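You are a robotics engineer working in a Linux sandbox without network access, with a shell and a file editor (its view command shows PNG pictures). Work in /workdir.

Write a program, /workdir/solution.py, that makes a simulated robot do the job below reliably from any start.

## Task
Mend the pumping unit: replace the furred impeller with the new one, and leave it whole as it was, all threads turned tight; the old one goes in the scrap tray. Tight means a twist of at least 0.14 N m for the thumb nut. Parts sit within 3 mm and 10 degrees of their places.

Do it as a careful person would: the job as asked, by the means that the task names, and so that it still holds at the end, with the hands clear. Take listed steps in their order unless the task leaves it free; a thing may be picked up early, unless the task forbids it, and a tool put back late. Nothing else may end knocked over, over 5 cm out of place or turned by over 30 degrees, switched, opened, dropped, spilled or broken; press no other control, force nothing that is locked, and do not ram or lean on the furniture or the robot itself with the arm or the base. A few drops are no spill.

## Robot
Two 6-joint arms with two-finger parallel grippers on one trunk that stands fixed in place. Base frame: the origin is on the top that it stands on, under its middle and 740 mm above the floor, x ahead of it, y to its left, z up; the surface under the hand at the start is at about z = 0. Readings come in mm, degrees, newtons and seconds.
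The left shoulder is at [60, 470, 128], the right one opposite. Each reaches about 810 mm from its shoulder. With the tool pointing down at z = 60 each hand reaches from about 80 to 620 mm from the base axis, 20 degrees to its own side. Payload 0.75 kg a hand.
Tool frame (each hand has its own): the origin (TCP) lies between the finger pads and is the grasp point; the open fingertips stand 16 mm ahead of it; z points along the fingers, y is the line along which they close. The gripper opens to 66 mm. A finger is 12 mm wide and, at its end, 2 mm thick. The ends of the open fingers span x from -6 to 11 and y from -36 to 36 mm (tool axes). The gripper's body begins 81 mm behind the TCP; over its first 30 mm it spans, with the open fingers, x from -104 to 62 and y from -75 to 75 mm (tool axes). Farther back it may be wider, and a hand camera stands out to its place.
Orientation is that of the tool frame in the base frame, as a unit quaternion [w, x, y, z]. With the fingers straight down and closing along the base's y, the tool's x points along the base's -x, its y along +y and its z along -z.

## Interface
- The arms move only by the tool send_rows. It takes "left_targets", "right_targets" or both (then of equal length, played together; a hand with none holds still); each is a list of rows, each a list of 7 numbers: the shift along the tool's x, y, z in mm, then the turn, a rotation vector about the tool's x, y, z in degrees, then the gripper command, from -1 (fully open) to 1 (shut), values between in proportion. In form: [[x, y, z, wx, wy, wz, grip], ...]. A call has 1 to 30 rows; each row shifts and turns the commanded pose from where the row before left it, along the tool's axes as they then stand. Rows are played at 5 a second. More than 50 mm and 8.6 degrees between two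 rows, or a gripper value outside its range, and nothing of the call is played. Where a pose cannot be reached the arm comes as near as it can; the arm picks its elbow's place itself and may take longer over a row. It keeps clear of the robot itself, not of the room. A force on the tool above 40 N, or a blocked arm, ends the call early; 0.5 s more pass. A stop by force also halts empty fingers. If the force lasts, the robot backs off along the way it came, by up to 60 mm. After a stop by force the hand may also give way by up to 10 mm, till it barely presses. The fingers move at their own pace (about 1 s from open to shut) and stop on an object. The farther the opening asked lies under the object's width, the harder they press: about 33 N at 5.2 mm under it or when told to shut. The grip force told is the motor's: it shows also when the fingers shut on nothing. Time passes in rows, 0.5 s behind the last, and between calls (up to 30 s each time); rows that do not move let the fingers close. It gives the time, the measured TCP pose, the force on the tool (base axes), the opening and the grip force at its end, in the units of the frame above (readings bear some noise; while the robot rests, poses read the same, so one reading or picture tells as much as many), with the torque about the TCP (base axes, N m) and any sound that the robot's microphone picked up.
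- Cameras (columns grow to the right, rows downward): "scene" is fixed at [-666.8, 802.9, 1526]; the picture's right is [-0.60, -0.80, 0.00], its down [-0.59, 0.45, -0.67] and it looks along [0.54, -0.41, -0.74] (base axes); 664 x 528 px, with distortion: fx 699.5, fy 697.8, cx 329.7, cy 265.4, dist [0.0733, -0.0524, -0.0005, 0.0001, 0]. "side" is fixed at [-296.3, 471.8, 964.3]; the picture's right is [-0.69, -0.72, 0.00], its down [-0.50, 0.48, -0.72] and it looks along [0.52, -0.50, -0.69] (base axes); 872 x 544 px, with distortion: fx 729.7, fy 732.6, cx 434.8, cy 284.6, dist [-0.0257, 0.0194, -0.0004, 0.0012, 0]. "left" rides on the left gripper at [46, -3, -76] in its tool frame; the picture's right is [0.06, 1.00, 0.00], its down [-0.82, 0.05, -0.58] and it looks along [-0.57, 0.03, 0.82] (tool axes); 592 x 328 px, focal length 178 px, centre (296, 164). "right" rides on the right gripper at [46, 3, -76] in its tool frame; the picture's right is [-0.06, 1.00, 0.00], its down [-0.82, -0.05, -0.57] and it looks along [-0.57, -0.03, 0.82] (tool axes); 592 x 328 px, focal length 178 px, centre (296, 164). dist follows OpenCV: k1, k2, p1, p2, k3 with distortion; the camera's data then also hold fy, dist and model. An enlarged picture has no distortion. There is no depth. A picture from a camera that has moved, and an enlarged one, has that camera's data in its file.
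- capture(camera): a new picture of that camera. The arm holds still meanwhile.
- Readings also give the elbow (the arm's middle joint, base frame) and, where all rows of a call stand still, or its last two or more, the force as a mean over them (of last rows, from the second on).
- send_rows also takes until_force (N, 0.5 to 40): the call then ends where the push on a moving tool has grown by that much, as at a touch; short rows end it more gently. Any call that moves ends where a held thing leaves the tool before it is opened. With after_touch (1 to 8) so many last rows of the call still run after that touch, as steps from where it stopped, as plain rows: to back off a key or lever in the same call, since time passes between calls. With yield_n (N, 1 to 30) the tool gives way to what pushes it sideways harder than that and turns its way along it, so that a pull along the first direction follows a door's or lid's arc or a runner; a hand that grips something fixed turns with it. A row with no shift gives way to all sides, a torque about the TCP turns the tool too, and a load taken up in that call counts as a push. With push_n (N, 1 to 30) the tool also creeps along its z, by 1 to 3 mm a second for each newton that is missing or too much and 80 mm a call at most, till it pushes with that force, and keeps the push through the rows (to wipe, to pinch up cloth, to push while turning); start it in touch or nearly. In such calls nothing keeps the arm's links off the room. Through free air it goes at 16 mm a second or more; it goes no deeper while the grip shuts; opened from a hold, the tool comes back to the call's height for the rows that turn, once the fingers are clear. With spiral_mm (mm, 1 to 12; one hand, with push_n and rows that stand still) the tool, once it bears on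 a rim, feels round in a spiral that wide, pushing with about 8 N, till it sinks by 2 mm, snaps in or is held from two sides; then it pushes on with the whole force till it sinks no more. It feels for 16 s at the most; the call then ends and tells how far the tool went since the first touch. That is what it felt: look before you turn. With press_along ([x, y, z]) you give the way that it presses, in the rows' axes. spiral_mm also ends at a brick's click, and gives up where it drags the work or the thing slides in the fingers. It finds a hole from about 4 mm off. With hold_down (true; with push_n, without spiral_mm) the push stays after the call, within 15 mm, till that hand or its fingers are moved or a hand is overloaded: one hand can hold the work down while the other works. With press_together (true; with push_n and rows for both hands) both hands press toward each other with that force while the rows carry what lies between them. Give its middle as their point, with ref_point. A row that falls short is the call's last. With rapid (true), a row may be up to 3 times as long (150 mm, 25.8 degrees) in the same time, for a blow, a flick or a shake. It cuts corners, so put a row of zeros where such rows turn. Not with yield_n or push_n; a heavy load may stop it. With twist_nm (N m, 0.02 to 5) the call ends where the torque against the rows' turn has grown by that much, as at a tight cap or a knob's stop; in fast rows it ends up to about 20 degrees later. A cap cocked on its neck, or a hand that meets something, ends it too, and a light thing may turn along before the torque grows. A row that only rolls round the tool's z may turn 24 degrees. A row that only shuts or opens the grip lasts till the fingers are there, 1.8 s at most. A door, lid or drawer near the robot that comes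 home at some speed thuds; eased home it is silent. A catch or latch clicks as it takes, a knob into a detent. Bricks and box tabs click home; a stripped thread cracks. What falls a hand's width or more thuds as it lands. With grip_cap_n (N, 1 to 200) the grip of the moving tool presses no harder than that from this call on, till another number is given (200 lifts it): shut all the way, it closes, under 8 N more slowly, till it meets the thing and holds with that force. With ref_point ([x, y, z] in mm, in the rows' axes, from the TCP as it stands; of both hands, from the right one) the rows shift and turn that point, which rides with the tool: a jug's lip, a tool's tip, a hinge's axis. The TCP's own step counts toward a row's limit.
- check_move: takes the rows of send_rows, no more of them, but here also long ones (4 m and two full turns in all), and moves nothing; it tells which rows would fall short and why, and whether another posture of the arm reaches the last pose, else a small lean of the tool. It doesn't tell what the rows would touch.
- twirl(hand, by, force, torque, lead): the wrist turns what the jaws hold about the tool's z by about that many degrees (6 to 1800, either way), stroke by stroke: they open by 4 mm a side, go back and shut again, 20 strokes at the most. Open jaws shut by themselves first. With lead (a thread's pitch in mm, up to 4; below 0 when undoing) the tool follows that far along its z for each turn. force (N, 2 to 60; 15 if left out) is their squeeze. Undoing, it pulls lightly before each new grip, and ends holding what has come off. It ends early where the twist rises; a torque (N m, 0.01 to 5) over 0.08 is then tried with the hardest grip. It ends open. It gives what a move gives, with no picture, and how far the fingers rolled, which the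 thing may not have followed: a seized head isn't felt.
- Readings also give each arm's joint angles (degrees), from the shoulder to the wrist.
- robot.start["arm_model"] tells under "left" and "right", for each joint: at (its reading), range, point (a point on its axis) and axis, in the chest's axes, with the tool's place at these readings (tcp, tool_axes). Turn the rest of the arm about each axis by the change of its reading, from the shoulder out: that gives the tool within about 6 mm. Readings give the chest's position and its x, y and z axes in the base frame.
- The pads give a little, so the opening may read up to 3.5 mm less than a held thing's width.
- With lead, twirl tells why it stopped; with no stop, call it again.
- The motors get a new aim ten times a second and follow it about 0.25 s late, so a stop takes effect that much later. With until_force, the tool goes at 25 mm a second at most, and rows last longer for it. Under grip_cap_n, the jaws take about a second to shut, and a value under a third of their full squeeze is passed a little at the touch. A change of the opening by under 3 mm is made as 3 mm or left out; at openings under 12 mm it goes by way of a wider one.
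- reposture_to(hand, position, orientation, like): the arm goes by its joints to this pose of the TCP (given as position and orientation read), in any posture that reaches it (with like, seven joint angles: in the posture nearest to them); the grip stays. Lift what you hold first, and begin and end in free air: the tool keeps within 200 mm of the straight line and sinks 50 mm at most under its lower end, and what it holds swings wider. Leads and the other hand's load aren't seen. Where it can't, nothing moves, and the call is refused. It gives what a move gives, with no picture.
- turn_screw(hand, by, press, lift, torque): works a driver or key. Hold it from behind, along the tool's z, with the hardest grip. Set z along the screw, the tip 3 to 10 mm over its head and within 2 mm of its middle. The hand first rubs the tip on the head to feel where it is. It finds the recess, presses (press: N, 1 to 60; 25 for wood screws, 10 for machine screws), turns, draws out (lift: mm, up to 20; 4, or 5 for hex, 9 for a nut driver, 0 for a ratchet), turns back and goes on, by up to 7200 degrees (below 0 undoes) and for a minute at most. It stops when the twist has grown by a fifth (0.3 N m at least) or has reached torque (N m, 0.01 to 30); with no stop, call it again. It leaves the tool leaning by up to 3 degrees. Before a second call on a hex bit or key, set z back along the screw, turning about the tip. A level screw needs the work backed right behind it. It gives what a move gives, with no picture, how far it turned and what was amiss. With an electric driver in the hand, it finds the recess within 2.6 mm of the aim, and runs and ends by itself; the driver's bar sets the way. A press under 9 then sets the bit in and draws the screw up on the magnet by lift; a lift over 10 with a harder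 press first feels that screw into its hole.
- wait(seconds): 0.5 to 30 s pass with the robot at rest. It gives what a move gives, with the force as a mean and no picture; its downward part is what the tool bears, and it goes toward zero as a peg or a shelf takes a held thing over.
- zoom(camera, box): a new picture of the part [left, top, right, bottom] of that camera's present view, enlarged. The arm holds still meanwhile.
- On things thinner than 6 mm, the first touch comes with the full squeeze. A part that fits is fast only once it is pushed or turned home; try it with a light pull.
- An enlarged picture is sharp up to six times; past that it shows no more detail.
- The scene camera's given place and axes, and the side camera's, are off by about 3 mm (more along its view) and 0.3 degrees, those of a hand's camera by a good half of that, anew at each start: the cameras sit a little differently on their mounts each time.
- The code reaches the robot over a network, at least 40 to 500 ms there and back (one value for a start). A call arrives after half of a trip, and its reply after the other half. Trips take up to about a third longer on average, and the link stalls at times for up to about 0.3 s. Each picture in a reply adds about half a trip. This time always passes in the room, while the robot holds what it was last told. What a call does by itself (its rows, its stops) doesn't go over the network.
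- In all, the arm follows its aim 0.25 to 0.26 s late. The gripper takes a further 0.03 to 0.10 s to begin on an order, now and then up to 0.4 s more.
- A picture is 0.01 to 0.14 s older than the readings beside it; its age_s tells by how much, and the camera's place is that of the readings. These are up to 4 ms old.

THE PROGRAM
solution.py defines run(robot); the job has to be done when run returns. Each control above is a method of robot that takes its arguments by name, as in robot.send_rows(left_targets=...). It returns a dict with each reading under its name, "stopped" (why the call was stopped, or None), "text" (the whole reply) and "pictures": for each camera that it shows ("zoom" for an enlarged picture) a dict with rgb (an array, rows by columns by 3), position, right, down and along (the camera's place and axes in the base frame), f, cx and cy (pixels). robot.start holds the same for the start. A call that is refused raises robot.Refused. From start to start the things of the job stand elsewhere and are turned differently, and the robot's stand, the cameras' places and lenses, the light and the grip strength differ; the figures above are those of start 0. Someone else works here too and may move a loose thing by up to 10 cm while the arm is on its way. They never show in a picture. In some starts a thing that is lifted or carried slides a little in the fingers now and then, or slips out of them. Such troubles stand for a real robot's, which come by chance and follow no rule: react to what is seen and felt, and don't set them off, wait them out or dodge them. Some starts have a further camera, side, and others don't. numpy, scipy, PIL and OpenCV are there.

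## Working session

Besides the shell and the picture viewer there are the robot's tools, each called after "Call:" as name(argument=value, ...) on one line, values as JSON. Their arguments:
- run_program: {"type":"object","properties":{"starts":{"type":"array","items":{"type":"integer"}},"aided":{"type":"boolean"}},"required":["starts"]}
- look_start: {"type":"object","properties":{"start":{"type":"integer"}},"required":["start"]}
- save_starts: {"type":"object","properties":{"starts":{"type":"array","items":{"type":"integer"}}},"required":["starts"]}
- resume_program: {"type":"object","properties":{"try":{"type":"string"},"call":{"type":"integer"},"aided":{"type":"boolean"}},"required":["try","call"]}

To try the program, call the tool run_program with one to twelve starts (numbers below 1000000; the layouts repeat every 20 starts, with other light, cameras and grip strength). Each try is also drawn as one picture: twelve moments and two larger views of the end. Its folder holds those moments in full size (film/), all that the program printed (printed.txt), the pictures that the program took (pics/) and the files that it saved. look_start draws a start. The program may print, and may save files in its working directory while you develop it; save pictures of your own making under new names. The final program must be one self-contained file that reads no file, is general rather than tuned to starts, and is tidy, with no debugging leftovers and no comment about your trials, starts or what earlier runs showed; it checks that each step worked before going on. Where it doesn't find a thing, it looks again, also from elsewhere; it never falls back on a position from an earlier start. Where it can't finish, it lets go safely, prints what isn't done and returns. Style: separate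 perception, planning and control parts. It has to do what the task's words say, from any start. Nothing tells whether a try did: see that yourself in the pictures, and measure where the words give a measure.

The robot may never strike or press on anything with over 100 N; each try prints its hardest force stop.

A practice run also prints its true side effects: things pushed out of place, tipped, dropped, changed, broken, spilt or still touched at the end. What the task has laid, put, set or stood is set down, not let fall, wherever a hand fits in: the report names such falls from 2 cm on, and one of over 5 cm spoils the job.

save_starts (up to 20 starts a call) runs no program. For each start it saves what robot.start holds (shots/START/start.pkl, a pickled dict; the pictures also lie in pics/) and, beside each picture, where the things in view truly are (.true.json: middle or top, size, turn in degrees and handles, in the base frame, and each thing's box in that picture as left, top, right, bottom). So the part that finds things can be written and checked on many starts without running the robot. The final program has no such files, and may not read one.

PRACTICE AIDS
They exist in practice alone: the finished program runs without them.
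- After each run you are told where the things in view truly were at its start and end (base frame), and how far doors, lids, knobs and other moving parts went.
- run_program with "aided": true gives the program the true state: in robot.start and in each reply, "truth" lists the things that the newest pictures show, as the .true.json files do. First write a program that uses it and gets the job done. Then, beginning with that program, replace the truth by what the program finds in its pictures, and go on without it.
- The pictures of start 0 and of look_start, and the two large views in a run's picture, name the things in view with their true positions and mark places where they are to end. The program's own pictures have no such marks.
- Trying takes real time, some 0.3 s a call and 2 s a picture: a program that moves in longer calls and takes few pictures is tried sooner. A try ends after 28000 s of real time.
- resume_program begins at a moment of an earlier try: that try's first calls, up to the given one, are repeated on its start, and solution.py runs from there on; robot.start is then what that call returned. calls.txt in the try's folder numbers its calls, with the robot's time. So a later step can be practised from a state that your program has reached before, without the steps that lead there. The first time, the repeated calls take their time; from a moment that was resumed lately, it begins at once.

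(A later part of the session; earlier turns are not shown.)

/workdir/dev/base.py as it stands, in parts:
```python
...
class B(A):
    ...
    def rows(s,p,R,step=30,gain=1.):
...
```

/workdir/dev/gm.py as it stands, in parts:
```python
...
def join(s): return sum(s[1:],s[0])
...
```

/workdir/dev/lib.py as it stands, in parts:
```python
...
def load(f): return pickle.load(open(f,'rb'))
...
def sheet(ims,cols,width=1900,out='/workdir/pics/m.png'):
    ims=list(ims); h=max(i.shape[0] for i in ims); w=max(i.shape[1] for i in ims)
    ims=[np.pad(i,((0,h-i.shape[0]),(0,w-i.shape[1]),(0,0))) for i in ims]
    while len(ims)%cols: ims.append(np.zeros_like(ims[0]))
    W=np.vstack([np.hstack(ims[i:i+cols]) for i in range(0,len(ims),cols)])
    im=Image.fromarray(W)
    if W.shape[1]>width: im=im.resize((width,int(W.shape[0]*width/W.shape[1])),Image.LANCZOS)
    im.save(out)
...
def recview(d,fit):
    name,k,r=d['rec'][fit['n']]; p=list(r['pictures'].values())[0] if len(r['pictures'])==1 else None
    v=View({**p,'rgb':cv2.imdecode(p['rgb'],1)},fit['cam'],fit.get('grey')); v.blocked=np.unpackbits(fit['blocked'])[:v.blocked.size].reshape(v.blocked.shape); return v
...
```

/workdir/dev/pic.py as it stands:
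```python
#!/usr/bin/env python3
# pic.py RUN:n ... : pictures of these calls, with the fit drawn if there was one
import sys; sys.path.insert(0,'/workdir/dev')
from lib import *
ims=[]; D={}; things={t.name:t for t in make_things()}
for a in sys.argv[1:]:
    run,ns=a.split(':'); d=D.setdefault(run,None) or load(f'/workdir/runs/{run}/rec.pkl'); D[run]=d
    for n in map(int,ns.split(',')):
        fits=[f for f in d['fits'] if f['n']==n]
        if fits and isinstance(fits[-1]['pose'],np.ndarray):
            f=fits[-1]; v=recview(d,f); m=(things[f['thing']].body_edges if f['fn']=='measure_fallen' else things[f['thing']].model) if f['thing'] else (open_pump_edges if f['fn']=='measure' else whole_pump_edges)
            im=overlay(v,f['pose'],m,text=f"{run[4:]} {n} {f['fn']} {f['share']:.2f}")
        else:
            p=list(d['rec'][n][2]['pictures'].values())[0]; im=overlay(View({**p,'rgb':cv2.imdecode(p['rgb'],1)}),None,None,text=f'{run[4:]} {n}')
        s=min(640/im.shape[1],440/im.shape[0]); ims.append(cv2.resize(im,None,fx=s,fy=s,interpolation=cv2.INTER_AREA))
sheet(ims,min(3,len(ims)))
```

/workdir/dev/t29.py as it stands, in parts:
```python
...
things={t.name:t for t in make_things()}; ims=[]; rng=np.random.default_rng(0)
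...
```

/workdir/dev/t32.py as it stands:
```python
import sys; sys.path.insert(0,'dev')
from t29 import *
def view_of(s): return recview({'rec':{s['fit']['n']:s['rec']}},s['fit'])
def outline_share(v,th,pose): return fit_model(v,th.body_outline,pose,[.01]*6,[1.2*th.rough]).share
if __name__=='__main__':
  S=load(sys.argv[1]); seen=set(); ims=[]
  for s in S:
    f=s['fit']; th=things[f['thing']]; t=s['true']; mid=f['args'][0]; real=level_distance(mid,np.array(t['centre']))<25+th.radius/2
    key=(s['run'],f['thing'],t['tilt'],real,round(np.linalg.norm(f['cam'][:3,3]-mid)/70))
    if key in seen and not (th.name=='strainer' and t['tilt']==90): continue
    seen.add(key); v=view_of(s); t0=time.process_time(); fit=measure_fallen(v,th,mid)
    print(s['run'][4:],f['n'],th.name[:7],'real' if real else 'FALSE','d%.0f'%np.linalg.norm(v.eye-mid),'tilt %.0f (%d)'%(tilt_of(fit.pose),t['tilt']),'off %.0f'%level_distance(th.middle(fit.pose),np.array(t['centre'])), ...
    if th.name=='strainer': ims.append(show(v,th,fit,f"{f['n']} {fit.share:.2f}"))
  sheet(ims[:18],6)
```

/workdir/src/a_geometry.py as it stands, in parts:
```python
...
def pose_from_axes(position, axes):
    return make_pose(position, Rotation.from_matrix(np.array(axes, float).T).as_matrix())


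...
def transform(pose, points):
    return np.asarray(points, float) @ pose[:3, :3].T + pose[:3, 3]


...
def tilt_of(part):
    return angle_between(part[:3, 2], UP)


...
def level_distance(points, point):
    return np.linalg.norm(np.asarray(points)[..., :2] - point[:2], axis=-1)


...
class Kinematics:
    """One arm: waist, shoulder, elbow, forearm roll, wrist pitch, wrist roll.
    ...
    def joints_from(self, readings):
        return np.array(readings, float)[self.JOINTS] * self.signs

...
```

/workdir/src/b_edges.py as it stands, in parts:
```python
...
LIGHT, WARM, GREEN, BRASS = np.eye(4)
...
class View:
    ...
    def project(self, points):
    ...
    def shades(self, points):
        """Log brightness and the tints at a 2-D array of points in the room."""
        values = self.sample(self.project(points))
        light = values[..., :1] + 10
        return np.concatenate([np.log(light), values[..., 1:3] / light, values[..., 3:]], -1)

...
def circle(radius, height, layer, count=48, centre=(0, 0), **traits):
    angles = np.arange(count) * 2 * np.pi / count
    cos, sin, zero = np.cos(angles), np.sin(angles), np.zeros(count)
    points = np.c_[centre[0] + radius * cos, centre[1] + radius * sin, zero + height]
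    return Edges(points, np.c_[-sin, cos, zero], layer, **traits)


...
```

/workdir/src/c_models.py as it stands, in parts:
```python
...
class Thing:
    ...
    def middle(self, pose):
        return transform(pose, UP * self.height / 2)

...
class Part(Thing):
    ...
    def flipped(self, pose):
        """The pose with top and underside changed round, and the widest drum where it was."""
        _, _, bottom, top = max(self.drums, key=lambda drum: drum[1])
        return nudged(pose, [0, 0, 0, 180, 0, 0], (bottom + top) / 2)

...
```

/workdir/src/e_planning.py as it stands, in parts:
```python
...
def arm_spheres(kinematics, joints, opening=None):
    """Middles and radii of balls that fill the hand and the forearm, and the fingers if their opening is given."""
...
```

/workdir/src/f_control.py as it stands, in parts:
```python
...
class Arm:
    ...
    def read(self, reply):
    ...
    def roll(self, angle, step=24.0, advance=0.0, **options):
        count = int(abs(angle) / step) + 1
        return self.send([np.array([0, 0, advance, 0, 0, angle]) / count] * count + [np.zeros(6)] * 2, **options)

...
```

```bash
cd /workdir; grep -c "hand out of reach" runs/*/log.txt | grep -v ':0' | tr '\n' ' '; ls runs | sed 's/_.*//' | uniq -c | tail -14 | tr '\n' ' '; cat > dev/t43.py <<'E'
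import pickle,numpy as np,sys,glob
exec(''.join(open(f).read() for f in sorted(glob.glob('src/*.py'))))
for f in sorted(glob.glob(f'runs/{sys.argv[1]}/rec.pkl')):
    d=pickle.load(open(f,'rb')); st=d['rec'][0][2]
    chest=pose_from_axes(st['chest position'],st['chest axes']); out=[]
    for s in ('left','right'):
        K=Kinematics(st['arm_model'][s],chest); e=[];o=[]
        for (n,k,x) in d['rec'][1:]:
            j=K.joints_from(x[s+'_joint angles']); m,ra=arm_spheres(K,j,x[s+'_opening']); e.append(j[2]); o.append((level_distance(m,np.zeros(3))-ra).min())
        out+=[round(max(e)),round(min(o))]
    print(f[5:-8],out,end='; ')
E
python3 dev/t43.py '03[5-9]*'
```

```text
runs/031_start0/log.txt:1 runs/035_start13/log.txt:1 runs/040_start62/log.txt:9 runs/042_start1/log.txt:9 runs/042_start8/log.txt:3 runs/042_start9/log.txt:16 runs/045_start2/log.txt:19 runs/045_start3/log.txt:36 runs/045_start30/log.txt:18 runs/045_start6/log.txt:9       1 032       2 033       1 034       4 035       1 036       1 037       8 038      12 039       1 040       6 041      10 042       4 043       6 044       6 045 Traceback (most recent call last):
  File "/workdir/dev/t43.py", line 9, in <module>
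    j=K.joints_from(x[s+'_joint angles']); m,ra=arm_spheres(K,j,x[s+'_opening']); e.append(j[2]); o.append((level_distance(m,np.zeros(3))-ra).min())
                    ~^^^^^^^^^^^^^^^^^^^
KeyError: 'left_joint angles'
```

```bash
cd /workdir; for r in 031_start0 035_start13 040_start62; do grep -A1 "hand out of reach" runs/$r/log.txt | head -4 | sed 's/hand out of reach, approached as far as the arm can//; s/  */ /g' | cut -c1-170; done; sed -i "s/for (n,k,x) in d\['rec'\]\[1:\]:/for (n,k,x) in [r for r in d['rec'][1:] if r and 'left_joint angles' in r[2]]:/" dev/t43.py; python3 dev/t43.py '03[89]*'
```

```text
 115 147.4 !! right : row 1 (row 1: the arm is stretched; short by 4.0 mm and 0.0 degrees)
 351 691.7 !! right : row 13 (row 13: joint 6 at its end (1 is at the shoulder); short by 10.0 mm and 0.0 degrees)
 351 691.7 move r err [ 13.1 39.7 3.2 2.8 1.8 -178.5] at <243.1 -430.3 333.2 y-178.5 t2.1> F[6.2 2.1 6.1] tw -0.02 o 30.1 q6 5 
 179 467.5 !! left : row 4 (row 4: joint 5 at its end (1 is at the shoulder); short by 4.0 mm and 3.0 degrees)
 179 467.5 move l err [-31.1 -41.7 -2.4 -20.8 14.5 -33.5] at <291.6 175.0 239.5 y-96.8 t147.3> F[-0.3 1.5 -0.4] tw -0.02 o 20.6 q6 43 
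--
 185 483.1 !! left : row 6 (row 6: joint 5 at its end (1 is at the shoulder); short by 31.0 mm and 0.0 degrees)
038_start41 [147, 53, 124, 72]; 038_start44 [137, 39, 126, 90]; 038_start45 [138, 60, 138, 67]; 038_start46 [133, 71, 102, 70]; 038_start47 [137, 72, 110, 34]; 038_start53 [102, 145, 142, 64]; 038_start54 [102, 155, 131, 64]; 038_start58 [100, 157, 128, 54]; 039_start60 [101, 155, 137, 60]; 039_start62 [135, 39, 103, 70]; 039_start63 [137, 36, 104, 88]; 039_start66 [135, 73, 101, 71]; 039_start67 [127, 75, 104, 91]; 039_start68 [99, 120, 142, 126]; 039_start69 [138, 53, 109, 82]; 039_start70 [139, 111, 132, 96]; 039_start71 [144, 58, 102, 92]; 039_start72 [100, 66, 135, 71]; 039_start75 [136, 61, 124, 95]; 039_start76 [139, 78, 146, 59]; 
```

```bash
cd /workdir; python3 dev/pic.py 045_start2:114,116,147,149,179,181; dev/L 045_start2 92 122 | head -40
```

```text
 93 273.7 move r err [-2.5 -0.5 -3.3 -0. 0. 0.3] at <389.0 -315.7 227.7 y30.7 t179.9> F[ 0.4 0.8 -4.9] tw -0.04 o 28.9 q6 -7 
 94 276.0 move r err [ 0.7 -0.2 0.6 0.2 -0.2 0.1] at <437.1 -309.4 231.6 y46.7 t179.7> F[-8.9 -3.3 -5. ] tw -0.05 o 28.9 q6 -25 
 95 278.7 move r err [ 1.9 -0. 0.5 0.2 0.1 -0. ] at <438.3 -309.2 61.4 y46.6 t140.6> F[-10.8 -6. -0.3] tw 0.06 o 28.9 q6 -19 
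 96 278.7 * refit <394.9 -318.5 26.2 y-179.9 t176.2> 0.73/131 moved [ 0.8 -2.6 1.5]
 97 282.0 move r err [-1.2 0.5 -1.7 -0.2 0.6 0.1] at <427.1 -320.5 44.9 y46.7 t140.0> F[11.5 6.6 -2.5] tw 0.03 o 28.9 q6 -19 
 98 284.6 move r err [ 1.3 0.4 2.4 -0. -0.5 0.2] at <420.9 -329.8 33.6 y46.8 t140.9> F[10.7 6.1 0.3] tw 0.07 o 28.9 q6 -18 
 104 293.6 settle r err [ 1. 0.2 2.4 0.6 -1.7 0.4] at <420.6 -330.0 33.6 y47.0 t142.1> F[9.2 4.6 2.4] tw 0.12 o 28.9 q6 -18 
 105 295.8 move r err [ 4.1 1.5 6.9 0.7 -1.7 -0.1] at <422.8 -329.7 36.6 y46.5 t142.2> F[-9.8 -4.7 0.5] tw -0.05 o 28.9 q6 -18 
 107 298.6 shut r 25 at <423.0 -329.7 36.3 y46.6 t142.1> F[-3.3 -0.9 3.6] tw 0.01 o 18.0 q6 -18 
 108 301.4 move r err [ 2.1 0.7 2.6 0.5 -1.2 -0. ] at <425.1 -329.0 68.9 y46.5 t143.3> F[-0.4 0.1 -5.5] tw -0.02 o 18.0 q6 -19 
 108 301.4 lay_down right
 108 301.4 best_righting <422.1 -65.3 41.6 y135.0 t115.0> part <398.4 -78.4 33.6 y-29.7 t75.0>
 109 305.6 move r err [-1.4 -0.1 3.4 0. -0.2 -0.2] at <423.7 -329.0 260.9 y45.9 t179.8> F[ 0.4 0.7 -3.5] tw -0.06 o 18.0 q6 -26 
 110 310.2 move r err [-0.7 0.8 -1.7 -0.8 -0.3 0.1] at <421.4 -64.5 255.8 y135.1 t169.4> F[-11. -12.6 -8.8] tw -0.00 o 18.0 q6 -88 
 111 314.0 move r err [ 1.2 2.4 1.2 -0. -0.1 0.5] at <423.3 -62.9 77.8 y135.5 t115.1> F[-13.2 -6.5 0.9] tw -0.01 o 18.0 q6 -115 
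 112 316.6 move r err [-0.1 0.5 0.7 0.3 -0.2 0.2] at <422.0 -64.8 47.3 y135.2 t114.9> F[1.4 0.4 2.5] tw 0.01 o 18.0 q6 -119 
 113 318.9 move r err [ 0.8 0.8 6.4 0.5 -0. -0.3] at <422.8 -64.5 45.9 y134.7 t114.6> F[1.7 0. 6.9] tw -0.18 o 18.0 q6 -119 
 114 318.9 PEEK before
 116 320.8 PEEK after
 117 323.7 move r err [-0.3 0.7 1.3 0.5 -0.1 -0.4] at <448.0 -89.9 63.6 y134.4 t114.4> F[-13.3 -5.5 2. ] tw 0.05 o 34.0 q6 -117 
 117 323.7 find inlet cover
 117 323.7 look_for_fallen right inlet cover [390.7 -69. 0. ]
 119 329.6 move r err [-1.2 -1.5 2. -0.1 -0.4 -0. ] at <447.0 -91.4 233.0 y134.8 t173.0> F[-12.3 -12.3 -7.7] tw 0.04 o 66.0 q6 -92 
 120 333.8 move r err [-0.3 0.3 2.3 0. -0.3 -0. ] at <371.3 -91.9 307.3 y50.5 t171.1> F[ 4.2 4.2 -0. ] tw 0.04 o 66.0 q6 -1 
 121 333.8 likely_falls [222. 31. 151.8] [383. -39. 7.] [264. 59. 7.] [257. 17. 24.7]
 121 333.8 examine right inlet cover <222.0 31.0 139.6 y-0.0 t0.0>
 122 333.8 * measure_fallen inlet cover <222.0 31.0 139.6 y-0.0 t0.0> -> <213.8 33.8 154.8 y55.6 t152.4> 0.46/115 TRUE [382.0, -50.0] z0.0 y-95.0 t180
 122 333.8 examine right inlet cover <383.0 -39.0 -5.2 y-0.0 t0.0>
```

View /workdir/pics/m.png

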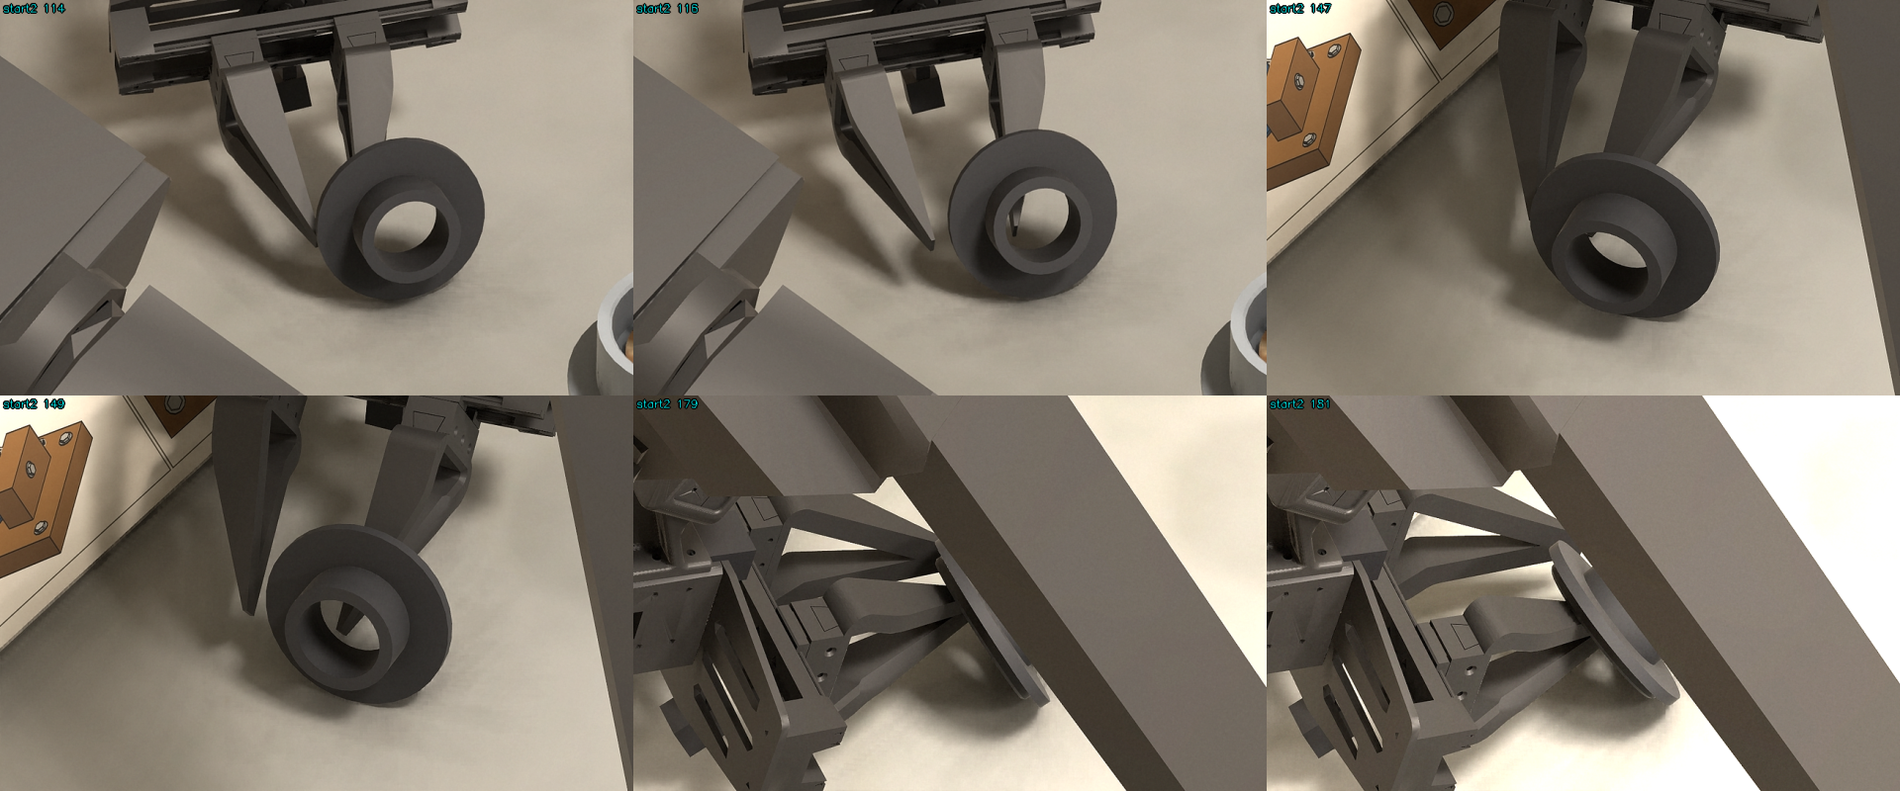

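```bash
cd /workdir; dev/L 045_start5 156 260 'move \|settle' | grep -v "examine" | head -70
```

```text
 156 359.8 DROPPED thumb nut [ -4.6 -18.6 0. ]
 159 363.2 shut l at <141.6 25.5 220.7 y-78.5 t179.8> F[ 2.5 -10.2 2.5] tw -0.02 o 0.0 q6 2 
 159 363.2 inspect thumb nut
 159 363.2 hover left thumb nut <146.7 44.1 182.5 y-77.8 t180.0>
 162 366.2 * pump top off by [ 0.1 -0.3 -0. ] y-0.4 t0.5> 0.82/143
 163 366.2 * measure_on_pump thumb nut <146.6 44.6 163.0 y157.1 t0.0> -> <146.7 44.8 162.5 y157.1 t0.2> 0.53/50 TRUE [140.0, 33.0] z143.0 y-129.0 t36
 163 366.2 recover thumb nut
 163 366.2 find thumb nut
 163 366.2 look_for_fallen left thumb nut [141.7 25.7 0. ]
 166 369.8 likely_falls [160. 52. 153.8] [160. 40. 153.8] [ 92. 112. 26.7] [180. 132. 26.7] [156. 132. 26.7]
 167 369.8 * measure_fallen thumb nut <160.0 52.0 147.3 y-0.0 t0.0> -> <160.0 52.0 147.3 y-0.0 t0.0> 0.00/0 TRUE [140.0, 33.0] z143.0 y-129.0 t36
 168 369.8 * measure_fallen thumb nut <160.0 40.0 147.3 y-0.0 t0.0> -> <162.9 44.4 140.9 y1.8 t85.5> 0.56/69 TRUE [140.0, 33.0] z143.0 y-129.0 t36
 169 369.8 * measure_fallen thumb nut <92.0 112.0 20.2 y-0.0 t0.0> -> <92.0 112.0 20.2 y-0.0 t0.0> 0.00/0 TRUE [140.0, 33.0] z143.0 y-129.0 t36
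 170 369.8 * measure_fallen thumb nut <180.0 132.0 20.2 y-0.0 t0.0> -> <180.0 132.0 20.2 y-0.0 t0.0> 0.00/0 TRUE [140.0, 33.0] z143.0 y-129.0 t36
 171 369.8 * measure_fallen thumb nut <156.0 132.0 20.2 y-0.0 t0.0> -> <156.0 132.0 20.2 y-0.0 t0.0> 0.00/0 TRUE [140.0, 33.0] z143.0 y-129.0 t36
 173 386.9 * measure_fallen thumb nut <160.6 48.4 155.4 y1.8 t85.5> -> <161.2 45.4 152.2 y4.6 t88.4> 0.56/68 TRUE [140.0, 33.0] z143.0 y-129.0 t36
 173 386.9 fixed_views
 175 386.9 likely_falls [144. 36. 153.8] [144. 48. 153.8] [172. 304. 9.] [164. 296. 9.] [128. 256. 9.]
 175 386.9 look_for_fallen left thumb nut [172. 304. 9.]
 177 399.4 likely_falls [108. 240. 9.] [116. 248. 9.] [ 88. 120. 26.7]
 178 399.4 * measure_fallen thumb nut <108.0 240.0 2.5 y-0.0 t0.0> -> <108.0 240.0 2.5 y-0.0 t0.0> 0.00/0 TRUE [140.0, 33.0] z143.0 y-129.0 t36
 179 399.4 * measure_fallen thumb nut <116.0 248.0 2.5 y-0.0 t0.0> -> <116.0 248.0 2.5 y-0.0 t0.0> 0.00/0 TRUE [140.0, 33.0] z143.0 y-129.0 t36
 180 399.4 * measure_fallen thumb nut <88.0 120.0 20.2 y-0.0 t0.0> -> <88.0 120.0 20.2 y-0.0 t0.0> 0.00/0 TRUE [140.0, 33.0] z143.0 y-129.0 t36
 180 399.4 look_for_fallen left thumb nut [164. 296. 9.]
 182 401.9 likely_falls [172. 220. 9.] [116. 248. 9.] [176. 208. 9.]
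 183 401.9 * measure_fallen thumb nut <172.0 220.0 2.5 y-0.0 t0.0> -> <172.0 220.0 2.5 y-0.0 t0.0> 0.00/0 TRUE [140.0, 33.0] z143.0 y-129.0 t36
 184 401.9 * measure_fallen thumb nut <116.0 248.0 2.5 y-0.0 t0.0> -> <116.0 248.0 2.5 y-0.0 t0.0> 0.00/0 TRUE [140.0, 33.0] z143.0 y-129.0 t36
 185 401.9 * measure_fallen thumb nut <176.0 208.0 2.5 y-0.0 t0.0> -> <176.0 208.0 2.5 y-0.0 t0.0> 0.00/0 TRUE [140.0, 33.0] z143.0 y-129.0 t36
 185 401.9 look_for_fallen left thumb nut [128. 256. 9.]
 187 404.5 likely_falls [156. 56. 153.8] [160. 44. 153.8] [112. 244. 9.] [168. 176. 9.] [128. 164. 9.]
 188 404.5 * measure_fallen thumb nut <156.0 56.0 147.3 y-0.0 t0.0> -> <156.0 56.0 147.3 y-0.0 t0.0> 0.00/0 TRUE [140.0, 33.0] z143.0 y-129.0 t36
 189 404.5 * measure_fallen thumb nut <160.0 44.0 147.3 y-0.0 t0.0> -> <160.0 44.0 147.3 y-0.0 t0.0> 0.00/0 TRUE [140.0, 33.0] z143.0 y-129.0 t36
 190 404.5 * measure_fallen thumb nut <112.0 244.0 2.5 y-0.0 t0.0> -> <112.0 244.0 2.5 y-0.0 t0.0> 0.00/0 TRUE [140.0, 33.0] z143.0 y-129.0 t36
 191 404.5 * measure_fallen thumb nut <168.0 176.0 2.5 y-0.0 t0.0> -> <168.0 176.0 2.5 y-0.0 t0.0> 0.00/0 TRUE [140.0, 33.0] z143.0 y-129.0 t36
 192 404.5 * measure_fallen thumb nut <128.0 164.0 2.5 y-0.0 t0.0> -> <128.0 164.0 2.5 y-0.0 t0.0> 0.00/0 TRUE [140.0, 33.0] z143.0 y-129.0 t36
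 192 404.5 look_for_fallen left thumb nut [140. 0. 0.]
 194 421.9 likely_falls [160. 52. 153.8] [128. 32. 153.8] [ 92. -36. 26.7]
 195 421.9 * measure_fallen thumb nut <160.0 52.0 147.3 y-0.0 t0.0> -> <164.6 46.0 143.2 y61.2 t90.1> 0.63/62 TRUE [140.0, 33.0] z143.0 y-129.0 t36
 196 421.9 * measure_fallen thumb nut <128.0 32.0 147.3 y-0.0 t0.0> -> <140.1 29.1 151.1 y-0.7 t36.2> 0.92/121 TRUE [140.0, 33.0] z143.0 y-129.0 t36
 197 421.9 * measure_fallen thumb nut <92.0 -36.0 20.2 y-0.0 t0.0> -> <92.0 -36.0 20.2 y-0.0 t0.0> 0.00/0 TRUE [140.0, 33.0] z143.0 y-129.0 t36
 199 439.0 * measure_fallen thumb nut <140.1 29.1 151.1 y-0.7 t36.2> -> <140.2 28.2 153.9 y-159.4 t37.6> 0.88/120 TRUE [140.0, 33.0] z143.0 y-129.0 t3
 199 439.0 turn_up thumb nut
 199 439.0 best_pinch <131.7 34.2 176.8 y9.7 t157.7> w21 slant 20
 199 439.0 pinch left thumb nut <131.7 34.2 176.8 y9.7 t157.7> 21.00
 203 455.5 * refit <137.6 28.9 157.7 y-157.0 t38.5> 1.00/100 moved [-2.8 0.1 3.8]
 209 466.2 shut l 200.00 at <129.9 34.3 179.6 y9.7 t157.6> F[-0.4 -0.6 5.9] tw -0.00 o 0.0 q6 -103 
 211 470.4 pinch raised Trouble('the fingers missed the thumb nut')
 211 470.4 turn_up raised Trouble('the fingers missed the thumb nut')
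 211 470.4 recover raised Trouble('the fingers missed the thumb nut')
 211 470.4 clear_hands
 212 472.7 inspect thumb nut
 212 472.7 hover left thumb nut <146.7 44.1 182.5 y-77.8 t180.0>
 216 479.8 * pump top off by [-0.3 -0. -0. ] y-0.2 t0.4> 0.84/148
 217 479.8 * measure_on_pump thumb nut <146.6 44.6 163.0 y-159.4 t0.0> -> <146.8 44.6 165.3 y-159.4 t0.5> 0.53/50 TRUE [139.0, 34.0] z143.0 y-136.0 t3
 217 479.8 recover thumb nut
 217 479.8 find thumb nut
 217 479.8 look_for_fallen left thumb nut [136.4 29.2 0. ]
 221 485.8 likely_falls [160. 52. 153.8] [140. 24. 153.8] [ 92. 112. 26.7] [180. 132. 26.7] [200. 112. 26.7]
 222 485.8 * measure_fallen thumb nut <160.0 52.0 147.3 y-0.0 t0.0> -> <160.0 52.0 147.3 y-0.0 t0.0> 0.00/0 TRUE [139.0, 34.0] z143.0 y-136.0 t31
 223 485.8 * measure_fallen thumb nut <140.0 24.0 147.3 y-0.0 t0.0> -> <141.6 31.0 149.0 y1.4 t51.7> 0.65/82 TRUE [139.0, 34.0] z143.0 y-136.0 t31
 224 485.8 * measure_fallen thumb nut <92.0 112.0 20.2 y-0.0 t0.0> -> <92.0 112.0 20.2 y-0.0 t0.0> 0.00/0 TRUE [139.0, 34.0] z143.0 y-136.0 t31
 225 485.8 * measure_fallen thumb nut <180.0 132.0 20.2 y-0.0 t0.0> -> <180.0 132.0 20.2 y-0.0 t0.0> 0.00/0 TRUE [139.0, 34.0] z143.0 y-136.0 t31
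 226 485.8 * measure_fallen thumb nut <200.0 112.0 20.2 y-0.0 t0.0> -> <200.0 112.0 20.2 y-0.0 t0.0> 0.00/0 TRUE [139.0, 34.0] z143.0 y-136.0 t31
 228 509.1 * measure_fallen thumb nut <141.2 32.5 153.1 y1.4 t51.7> -> <140.4 21.3 162.7 y-2.0 t86.3> 0.71/90 TRUE [139.0, 34.0] z143.0 y-136.0 t31
 228 509.1 fixed_views
 230 509.1 likely_falls [140. 36. 153.8] [140. 48. 153.8] [176. 304. 9.] [164. 296. 9.] [128. 256. 9.]
 230 509.1 look_for_fallen left thumb nut [176. 304. 9.]
 232 520.9 likely_falls [112. 244. 9.] [ 96. 184. 9.] [156. 168. 9.]
 233 520.9 * measure_fallen thumb nut <112.0 244.0 2.5 y-0.0 t0.0> -> <112.0 244.0 2.5 y-0.0 t0.0> 0.00/0 TRUE [139.0, 34.0] z143.0 y-136.0 t31
 234 520.9 * measure_fallen thumb nut <96.0 184.0 2.5 y-0.0 t0.0> -> <96.0 184.0 2.5 y-0.0 t0.0> 0.00/0 TRUE [139.0, 34.0] z143.0 y-136.0 t31
```

```bash
cd /workdir; dev/L 045_start6 283 345 'move \|settle' | grep -v "examine" | head -50;  dev/L 045_start30 240 280 'move \|settle' | grep -v "examine" | head -40
```

```text
 283 701.0 * measure_fallen thumb nut <276.0 96.0 147.3 y-0.0 t0.0> -> <276.0 96.0 147.3 y-0.0 t0.0> 0.00/0 TRUE [125.0, 203.0] z-3.0 y104.0 t90
 284 701.0 * measure_fallen thumb nut <288.0 80.0 147.3 y-0.0 t0.0> -> <288.0 80.0 147.3 y-0.0 t0.0> 0.00/0 TRUE [125.0, 203.0] z-3.0 y104.0 t90
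 285 701.0 * measure_fallen thumb nut <120.0 200.0 2.5 y-0.0 t0.0> -> <113.0 200.0 6.7 y13.5 t87.6> 0.94/87 TRUE [125.0, 203.0] z-3.0 y104.0 t90
 286 701.0 * measure_fallen thumb nut <232.0 192.0 20.2 y-0.0 t0.0> -> <232.0 192.0 20.2 y-0.0 t0.0> 0.00/0 TRUE [125.0, 203.0] z-3.0 y104.0 t90
 287 701.0 * measure_fallen thumb nut <296.0 276.0 2.5 y-0.0 t0.0> -> <296.0 276.0 2.5 y-0.0 t0.0> 0.00/0 TRUE [125.0, 203.0] z-3.0 y104.0 t90
 290 717.2 * measure_fallen thumb nut <112.8 200.8 10.6 y13.5 t87.6> -> <117.0 196.3 1.4 y15.3 t89.7> 0.93/108 TRUE [125.0, 203.0] z-3.0 y104.0 t90
 290 717.2 turn_up thumb nut
 290 717.2 best_pinch <126.6 202.2 19.8 y15.4 t170.3> w21 slant 80
 290 717.2 pinch left thumb nut <126.6 202.2 19.8 y15.4 t170.3> 21.00
 295 738.2 * refit <113.9 197.6 13.9 y13.7 t87.8> 0.99/110 moved [-1.1 -1.4 3.5]
 301 751.4 shut l 200.00 at <125.4 200.8 18.1 y15.4 t170.2> F[0.3 0. 6.8] tw -0.05 o 20.9 q6 -72 
 302 754.4 lay_down left
 302 754.4 best_righting <114.8 197.0 19.2 y30.0 t125.0> part <117.6 198.6 4.5 y12.7 t25.0>
 308 772.3 PEEK before
 310 775.1 PEEK after
 311 778.6 find thumb nut
 311 778.6 look_for_fallen left thumb nut [120.4 199.7 0. ]
 315 789.5 likely_falls [288. 80. 153.8] [276. 96. 153.8] [112. 200. 9.] [264. 236. 9.] [232. 192. 26.7]
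 316 789.5 * measure_fallen thumb nut <288.0 80.0 147.3 y-0.0 t0.0> -> <288.0 80.0 147.3 y-0.0 t0.0> 0.00/0 TRUE [117.0, 200.0] z0.0 y-179.0 t180
 317 789.5 * measure_fallen thumb nut <276.0 96.0 147.3 y-0.0 t0.0> -> <276.0 96.0 147.3 y-0.0 t0.0> 0.00/0 TRUE [117.0, 200.0] z0.0 y-179.0 t180
 318 789.5 * measure_fallen thumb nut <112.0 200.0 2.5 y-0.0 t0.0> -> <111.7 199.0 12.0 y-179.9 t173.7> 0.92/115 TRUE [117.0, 200.0] z0.0 y-179.0 t180
 319 789.5 * measure_fallen thumb nut <264.0 236.0 2.5 y-0.0 t0.0> -> <264.0 236.0 2.5 y-0.0 t0.0> 0.00/0 TRUE [117.0, 200.0] z0.0 y-179.0 t180
 320 789.5 * measure_fallen thumb nut <232.0 192.0 20.2 y-0.0 t0.0> -> <232.0 192.0 20.2 y-0.0 t0.0> 0.00/0 TRUE [117.0, 200.0] z0.0 y-179.0 t180
 323 805.9 * measure_fallen thumb nut <111.6 199.5 14.1 y-179.9 t173.7> -> <113.5 197.4 0.2 y-0.2 t1.9> 0.95/123 TRUE [117.0, 200.0] z0.0 y-179.0 t180
 323 805.9 fixed_views
 325 805.9 RESULT thumb nut True TRUE [117.0, 200.0] z0.0 y-179.0 t180
 325 805.9 fetch thumb nut
 325 805.9 find thumb nut
 325 805.9 look_for left thumb nut [113.5 197.3 0. ]
 329 821.2 * measure_on_table thumb nut <112.0 200.0 0.0 y-0.2 t0.0> -> <111.6 198.9 -2.4 y-0.2 t0.1> 0.67/59 TRUE [117.0, 200.0] z0.0 y-179.0 t180
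 329 821.2 pick_up left thumb nut
 329 821.2 hover left thumb nut <111.7 198.4 19.5 y-75.2 t180.0>
 332 827.7 * measure_part thumb nut <111.6 198.9 -0.0 y-0.2 t0.0> -> <113.7 196.9 -0.4 y-0.2 t0.3> 0.97/90 TRUE [117.0, 200.0] z0.0 y-179.0 t180
 332 827.7 grip left thumb nut <113.8 196.4 19.1 y-75.2 t180.0>
 337 837.6 shut l 200 at <113.4 196.0 19.0 y-75.0 t179.7> F[-0.2 0.9 0.2] tw -0.03 o 20.2 q6 -1 
 340 846.2 DROPPED thumb nut [-15.9 -0.1 0. ]
 341 847.9 !! heard: thud
 343 850.9 shut l at <281.4 96.9 237.6 y-56.7 t179.6> F[-1.6 2.8 -2.1] tw -0.05 o 0.0 q6 -0 
 343 850.9 inspect thumb nut
 343 850.9 hover left thumb nut <296.3 97.1 182.5 y-56.7 t180.0>
 240 579.8 likely_falls [408. 4. 9.] [264. 16. 26.7] [416. -4. 9.]
 241 579.8 * measure_fallen thumb nut <408.0 4.0 2.5 y-0.0 t0.0> -> <402.2 0.3 16.1 y46.7 t92.8> 0.94/83 TRUE [403.0, 4.0] z-3.0 y135.0 t90
 242 579.8 * measure_fallen thumb nut <264.0 16.0 20.2 y-0.0 t0.0> -> <264.0 16.0 20.2 y-0.0 t0.0> 0.00/0 TRUE [403.0, 4.0] z-3.0 y135.0 t90
 243 579.8 * measure_fallen thumb nut <416.0 -4.0 2.5 y-0.0 t0.0> -> <403.7 -0.5 12.9 y45.9 t89.0> 0.93/74 TRUE [403.0, 4.0] z-3.0 y135.0 t90
 243 579.8 turn_up thumb nut
 243 579.8 best_pinch <412.2 7.5 19.8 y45.1 t167.2> w21 slant 80
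 243 579.8 pinch left thumb nut <412.2 7.5 19.8 y45.1 t167.2> 21.00
 247 603.1 * refit <404.7 -2.2 2.1 y45.3 t90.0> 0.98/109 moved [ 1.2 -1. -8.8]
 255 617.1 shut l 200.00 at <412.4 5.7 16.8 y45.1 t167.1> F[ 12.5 -13.8 0. ] tw 0.03 o 20.6 q6 -88 
 256 619.7 lay_down left
 256 619.7 best_righting <85.7 255.7 19.2 y45.0 t125.0> part <88.1 258.1 4.5 y17.6 t25.0>
 262 637.9 PEEK before
 264 639.1 PEEK after
 265 642.0 find thumb nut
 265 642.0 look_for_fallen left thumb nut [ 91.1 259.7 0. ]
 269 651.7 likely_falls [216. 96. 153.8] [216. 108. 153.8] [ 88. 256. 9.] [144. 188. 26.7] [252. 188. 26.7]
 270 651.7 * measure_fallen thumb nut <216.0 96.0 147.3 y-0.0 t0.0> -> <216.0 96.0 147.3 y-0.0 t0.0> 0.00/0 TRUE [85.0, 262.0] z0.0 y65.0 t180
 271 651.7 * measure_fallen thumb nut <216.0 108.0 147.3 y-0.0 t0.0> -> <216.0 108.0 147.3 y-0.0 t0.0> 0.00/0 TRUE [85.0, 262.0] z0.0 y65.0 t180
 272 651.7 * measure_fallen thumb nut <88.0 256.0 2.5 y-0.0 t0.0> -> <88.6 259.1 13.3 y180.0 t178.9> 0.87/110 TRUE [85.0, 262.0] z0.0 y65.0 t180
 273 651.7 * measure_fallen thumb nut <144.0 188.0 20.2 y-0.0 t0.0> -> <144.0 188.0 20.2 y-0.0 t0.0> 0.00/0 TRUE [85.0, 262.0] z0.0 y65.0 t180
 274 651.7 * measure_fallen thumb nut <252.0 188.0 20.2 y-0.0 t0.0> -> <252.0 188.0 20.2 y-0.0 t0.0> 0.00/0 TRUE [85.0, 262.0] z0.0 y65.0 t180
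 276 676.5 * measure_fallen thumb nut <88.6 259.1 13.2 y180.0 t178.9> -> <88.9 256.4 14.1 y-179.8 t177.2> 0.93/119 TRUE [85.0, 262.0] z0.0 y65.0 t180
 276 676.5 turn_up thumb nut
 276 676.5 best_pinch <78.8 259.3 19.3 y163.1 t142.8> w21 slant 140
 276 676.5 pinch left thumb nut <78.8 259.3 19.3 y163.1 t142.8> 21.00
```

```bash
cd /workdir; cat dev/lib.py | head -50; cat dev/t34.py; cat dev/t39.py | head -40; ls dev
```

```text
import sys,pickle,glob,json,time
sys.path.insert(0,'/workdir/dev')
for _f in sorted(glob.glob('/workdir/src/*.py')): exec(compile(open(_f).read(),_f,'exec'))
from PIL import Image
np.set_printoptions(precision=2,suppress=True,linewidth=170)
def load(f): return pickle.load(open(f,'rb'))
campose=camera_pose
def toolpose(r,h): return make_pose(r[h+'_position'],Rotation.from_quat(np.roll(r[h+'_orientation'],-1)).as_matrix())
def sheet(ims,cols,width=1900,out='/workdir/pics/m.png'):
    ims=list(ims); h=max(i.shape[0] for i in ims); w=max(i.shape[1] for i in ims)
    ims=[np.pad(i,((0,h-i.shape[0]),(0,w-i.shape[1]),(0,0))) for i in ims]
    while len(ims)%cols: ims.append(np.zeros_like(ims[0]))
    W=np.vstack([np.hstack(ims[i:i+cols]) for i in range(0,len(ims),cols)])
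    im=Image.fromarray(W)
    if W.shape[1]>width: im=im.resize((width,int(W.shape[0]*width/W.shape[1])),Image.LANCZOS)
    im.save(out)
def overlay(view,pose,model,reach=1.,scale=1,gain=None,match=True,text=''):
    im=view.raw.astype(np.float32); g=gain or 170/np.percentile(im,80)
    im=np.clip(im*g,0,255).astype(np.uint8); im[view.blocked>0]=(im[view.blocked>0]*.6+[0,0,60]).astype(np.uint8)
    im=cv2.resize(im,None,fx=scale,fy=scale,interpolation=cv2.INTER_CUBIC)
    if model is not None:
        e=model(transform(inverse(pose),view.eye)) if callable(model) else model; px=view.project(transform(pose,e.points))
        pl,n,c=match_edges(view,pose,e,reach)
        f=lambda p:tuple(int(x) for x in np.clip(((p+.5)*scale-.5)*16,-1e6,1e6))
        tol=np.maximum(1.2,.3*view.focal[0]/np.linalg.norm(transform(pose,e.points)-view.eye,axis=1))
        for p,q,cc,t in zip(px,pl,c,tol):
            if not np.isfinite(cc): continue
            ok=cc>.03
            cv2.circle(im,f(p),20,(255,255,0) if ok and np.linalg.norm(p-q)<t else (255,0,255),-1,cv2.LINE_AA,4)
    if text: cv2.putText(im,text,(4,16),0,.5,(0,0,0),3); cv2.putText(im,text,(4,16),0,.5,(0,255,255),1)
    return im
def mount(h):
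    s=1 if h=='left' else -1
    return make_pose([46.5,-2.75*s,-75.45],Rotation.from_matrix([[0.06*s,-0.8168,-0.5738],[0.9982,0.0491*s,0.0343*s],[0,-0.5748,0.8183]]).as_matrix())
def block_fingers(v,op,tool):
    for s in (1,-1): v.block(transform(tool,finger_bulk(op,s)),.015)
def fit_mount(pic,h,op):
    v=View(pic,mount(h))
    f=fit_model(v,partial(finger_edges,op),np.eye(4),[3,3,3,.01,.01,.01],[8,5,3,1.5,1])
    return inverse(f.pose)@mount(h)
def truth0(n):
    T={}
    for f in glob.glob(f'/workdir/shots/{n%20}/**/*.true.json',recursive=True):
        for t in json.load(open(f))['things']: T[t['name']]=t
    return T
def bundle(items,model,G,free,reach=2.,iters=3,slack=(30,30,30,10,10,10),pivot=0,prior=3.):
    """items: list of [view,pose,model]; refines G[free] and the poses in place"""
    for it in range(iters):
        H=np.eye(len(free))/prior**2; g=np.zeros(len(free)); keep=[]; tot=[]
        for item in items:
import sys; sys.path.insert(0,'dev')
from t32 import *
ims=[]
for a in sys.argv[1:]:
    run,ns=a.split(':'); d=load(f'runs/{run}/rec.pkl')
    for n in map(int,ns.split(',')):
        f=[f for f in d['fits'] if f['n']<=n and f['thing']][-1]; th=things[f['thing']]; v=recview(d,f); pose=f['pose']
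        im=overlay(v,pose,th.body_edges,reach=1.2); c=th.middle(pose); r=int(48*v.focal[0]/np.linalg.norm(c-v.eye)); x,y=np.clip(v.project(c),0,v.size).astype(int)
        im=cv2.resize(np.pad(im,((r,r),(r,r),(0,0)))[y:y+2*r,x:x+2*r],(380,380)); cv2.putText(im,f"{run[9:]}:{f['n']} t{tilt_of(pose):.0f} {f['share']:.2f}",(3,14),0,.5,(0,255,255),1); ims.append(im)
sheet(ims,5)
import sys; sys.path.insert(0,'dev')
from t32 import *
S=load('dev/set2.pkl'); seen=set(); half=int(sys.argv[1]); T=Table(np.eye(4),[]); k=0; P={}
for s in S:
    f=s['fit']; t=s['true']; th=things[f['thing']]; mid=f['args'][0]
    if t is None or th.name=='strainer': continue
    real=level_distance(mid,np.array(t['centre']))<25+th.radius/2; dist=np.linalg.norm(f['cam'][:3,3]-mid)
    key=(s['run'],f['thing'],t['tilt'] if real else tuple(np.round(mid/80)),real,dist<220)
    if key in seen or not real and f['share']<.7: continue
    seen.add(key); k+=1
    if k%2!=half: continue
    if s['run'] not in P: P[s['run']]=list(load(f"runs/{s['run']}/rec.pkl")['snaps'].values())[0]['table'][0]
    T.pump=P[s['run']]; v=view_of(s); t0=time.process_time(); fit=measure_fallen(v,th,upright(mid-UP*th.height/2)); sunk=th.lowest(fit.pose)-T.support(th.middle(fit.pose))
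    print(th.name[:5],'real ' if real else 'FALSE',s['run'][9:],f['n'],'d%.0f'%dist,'tilt %.0f (%d)'%(tilt_of(fit.pose),t['tilt']),'off %.0f'%level_distance(th.middle(fit.pose),np.array(t['centre'])),'%.2f/%d'%(fit.share,fit.count),'str %.2f'%(fit.strength/max(fit.count,1)),'sunk %.0f'%sunk,flush=True)
L
S
arm0.py
base.py
build.sh
e1.py
e10.py
e11.py
e12.py
e13.py
e14.py
e15.py
e16.py
e17.py
e18.py
e19.py
e2.py
e20.py
e21.py
e22.py
e23.py
e3.py
e4.py
e41.py
e42.py
e43.py
e44.py
e45.py
e5.py
e6.py
e7.py
e8.py
e9.py
ed.py
gm.py
hooks.py
kin0.py
kin1.py
kin2.py
layouts.py
lead.py
lib.py
mkset.py
mont.py
pic.py
plot.py
pnp0.py
rec.py
refit.py
replay.py
seen.pkl
set1.pkl
set2.pkl
set3.pkl
src_035
src_039
src_043
src_old
t0.py
t1.py
t10.py
t11.py
t12.py
t13.py
t14.py
t15.py
t16.py
t17.py
t18.py
t19.py
t2.py
t20.py
t21.py
t22.py
t23.py
t24.py
t25.py
t26.py
t27.py
t28.py
t29.py
t3.py
t30.py
t31.py
t32.py
t33.py
t34.py
t35.py
t36.py
t37.py
t38.py
t39.py
t4.py
t40.py
t41.py
t42.py
t43.py
t44.py
t45.py
t5.py
t6.py
t7.py
t8.py
t9.py
t_fing.py
tri.py
x1.py
x2.py
x3.py
x4.py
x5.py
```

```bash
cd /workdir; sed -n 1,20p dev/t32.py; cat > dev/t46.py <<'E'
import sys; sys.path.insert(0,'dev')
from t32 import *
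nut=things['thumb nut']; rows=[]; crops=[]
for fn in sorted(glob.glob('runs/04[0-5]*/rec.pkl')):
    d=load(fn)
    for f in d['fits']:
        if f['thing']!='thumb nut' or f['fn'] not in('measure_fallen','measure_part') or f['share']<.75: continue
        t=f['truth'].get('thumb nut')
        if not t or 'centre' not in t or 20<t['tilt']<160 or level_distance(f['pose'][:3,3],np.array(t['centre']))>20 or d['rec'][f['n']] is None: continue
        pose=f['pose'] if tilt_of(f['pose'])<90 else nut.flipped(f['pose'])
        if tilt_of(pose)>20: continue
        v=recview(d,f)
        rings = np.array([circle(radius, 13, LIGHT, 120).points for radius in (6.5, 7.5, 8.5)])
        light = v.shades(transform(pose, rings)).mean(0) @ LIGHT
        s = np.linalg.norm(np.fft.rfft(np.nan_to_num(light - np.roll(light, 3)))[16:23]) / 120
        dist=np.linalg.norm(v.eye-pose[:3,3]); c=nut.middle(pose); r=int(16*v.focal[0]/dist); x,y=np.clip(v.project(c),0,v.size).astype(int)
        im=cv2.resize(np.pad(v.raw,((r,r),(r,r),(0,0)))[y:y+2*r,x:x+2*r],(190,190)); im=np.clip(im*(190/np.percentile(im,95)),0,255).astype(np.uint8); cv2.putText(im,f"{s:.3f} t{t['tilt']} d{dist:.0f}",(3,14),0,.5,(0,255,255),1)
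        rows.append((t['tilt']>90,s,dist,fn[5:-8],f['n'],im))
rows.sort(key=lambda r:r[:2])
up=[r for r in rows if not r[0]]; dn=[r for r in rows if r[0]]
print(len(up),len(dn)); print('up',[(round(r[1],3),round(r[2])) for r in up[:14]]); print('down',[(round(r[1],3),round(r[2])) for r in dn[-14:]])
sheet([r[5] for r in up[:15]+up[-5:]+dn[-20:]],10)
E
python3 dev/t46.py
```

```text
import sys; sys.path.insert(0,'dev')
from t29 import *
def view_of(s): return recview({'rec':{s['fit']['n']:s['rec']}},s['fit'])
def outline_share(v,th,pose): return fit_model(v,th.body_outline,pose,[.01]*6,[1.2*th.rough]).share
if __name__=='__main__':
  S=load(sys.argv[1]); seen=set(); ims=[]
  for s in S:
    f=s['fit']; th=things[f['thing']]; t=s['true']; mid=f['args'][0]; real=level_distance(mid,np.array(t['centre']))<25+th.radius/2
    key=(s['run'],f['thing'],t['tilt'],real,round(np.linalg.norm(f['cam'][:3,3]-mid)/70))
    if key in seen and not (th.name=='strainer' and t['tilt']==90): continue
    seen.add(key); v=view_of(s); t0=time.process_time(); fit=measure_fallen(v,th,mid)
    print(s['run'][4:],f['n'],th.name[:7],'real' if real else 'FALSE','d%.0f'%np.linalg.norm(v.eye-mid),'tilt %.0f (%d)'%(tilt_of(fit.pose),t['tilt']),'off %.0f'%level_distance(th.middle(fit.pose),np.array(t['centre'])),'%.2f/%d'%(fit.share,fit.count),'outl %.2f'%outline_share(v,th,fit.pose),'%.0fs'%(time.process_time()-t0),flush=True)
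    if th.name=='strainer': ims.append(show(v,th,fit,f"{f['n']} {fit.share:.2f}"))
  sheet(ims[:18],6)
47 29
up [(np.float64(0.032), 161), (np.float64(0.032), 138), (np.float64(0.038), 157), (np.float64(0.041), 133), (np.float64(0.042), 163), (np.float64(0.048), 158), (np.float64(0.052), 135), (np.float64(0.091), 133), (np.float64(0.116), 389), (np.float64(0.121), 162), (np.float64(0.126), 389), (np.float64(0.156), 388), (np.float64(0.162), 388), (np.float64(0.165), 388)]
down [(np.float64(0.002), 193), (np.float64(0.003), 134), (np.float64(0.003), 138), (np.float64(0.003), 395), (np.float64(0.003), 256), (np.float64(0.003), 392), (np.float64(0.003), 390), (np.float64(0.004), 149), (np.float64(0.004), 152), (np.float64(0.005), 398), (np.float64(0.005), 389), (np.float64(0.007), 388), (np.float64(0.009), 140), (np.float64(0.014), 156)]
```

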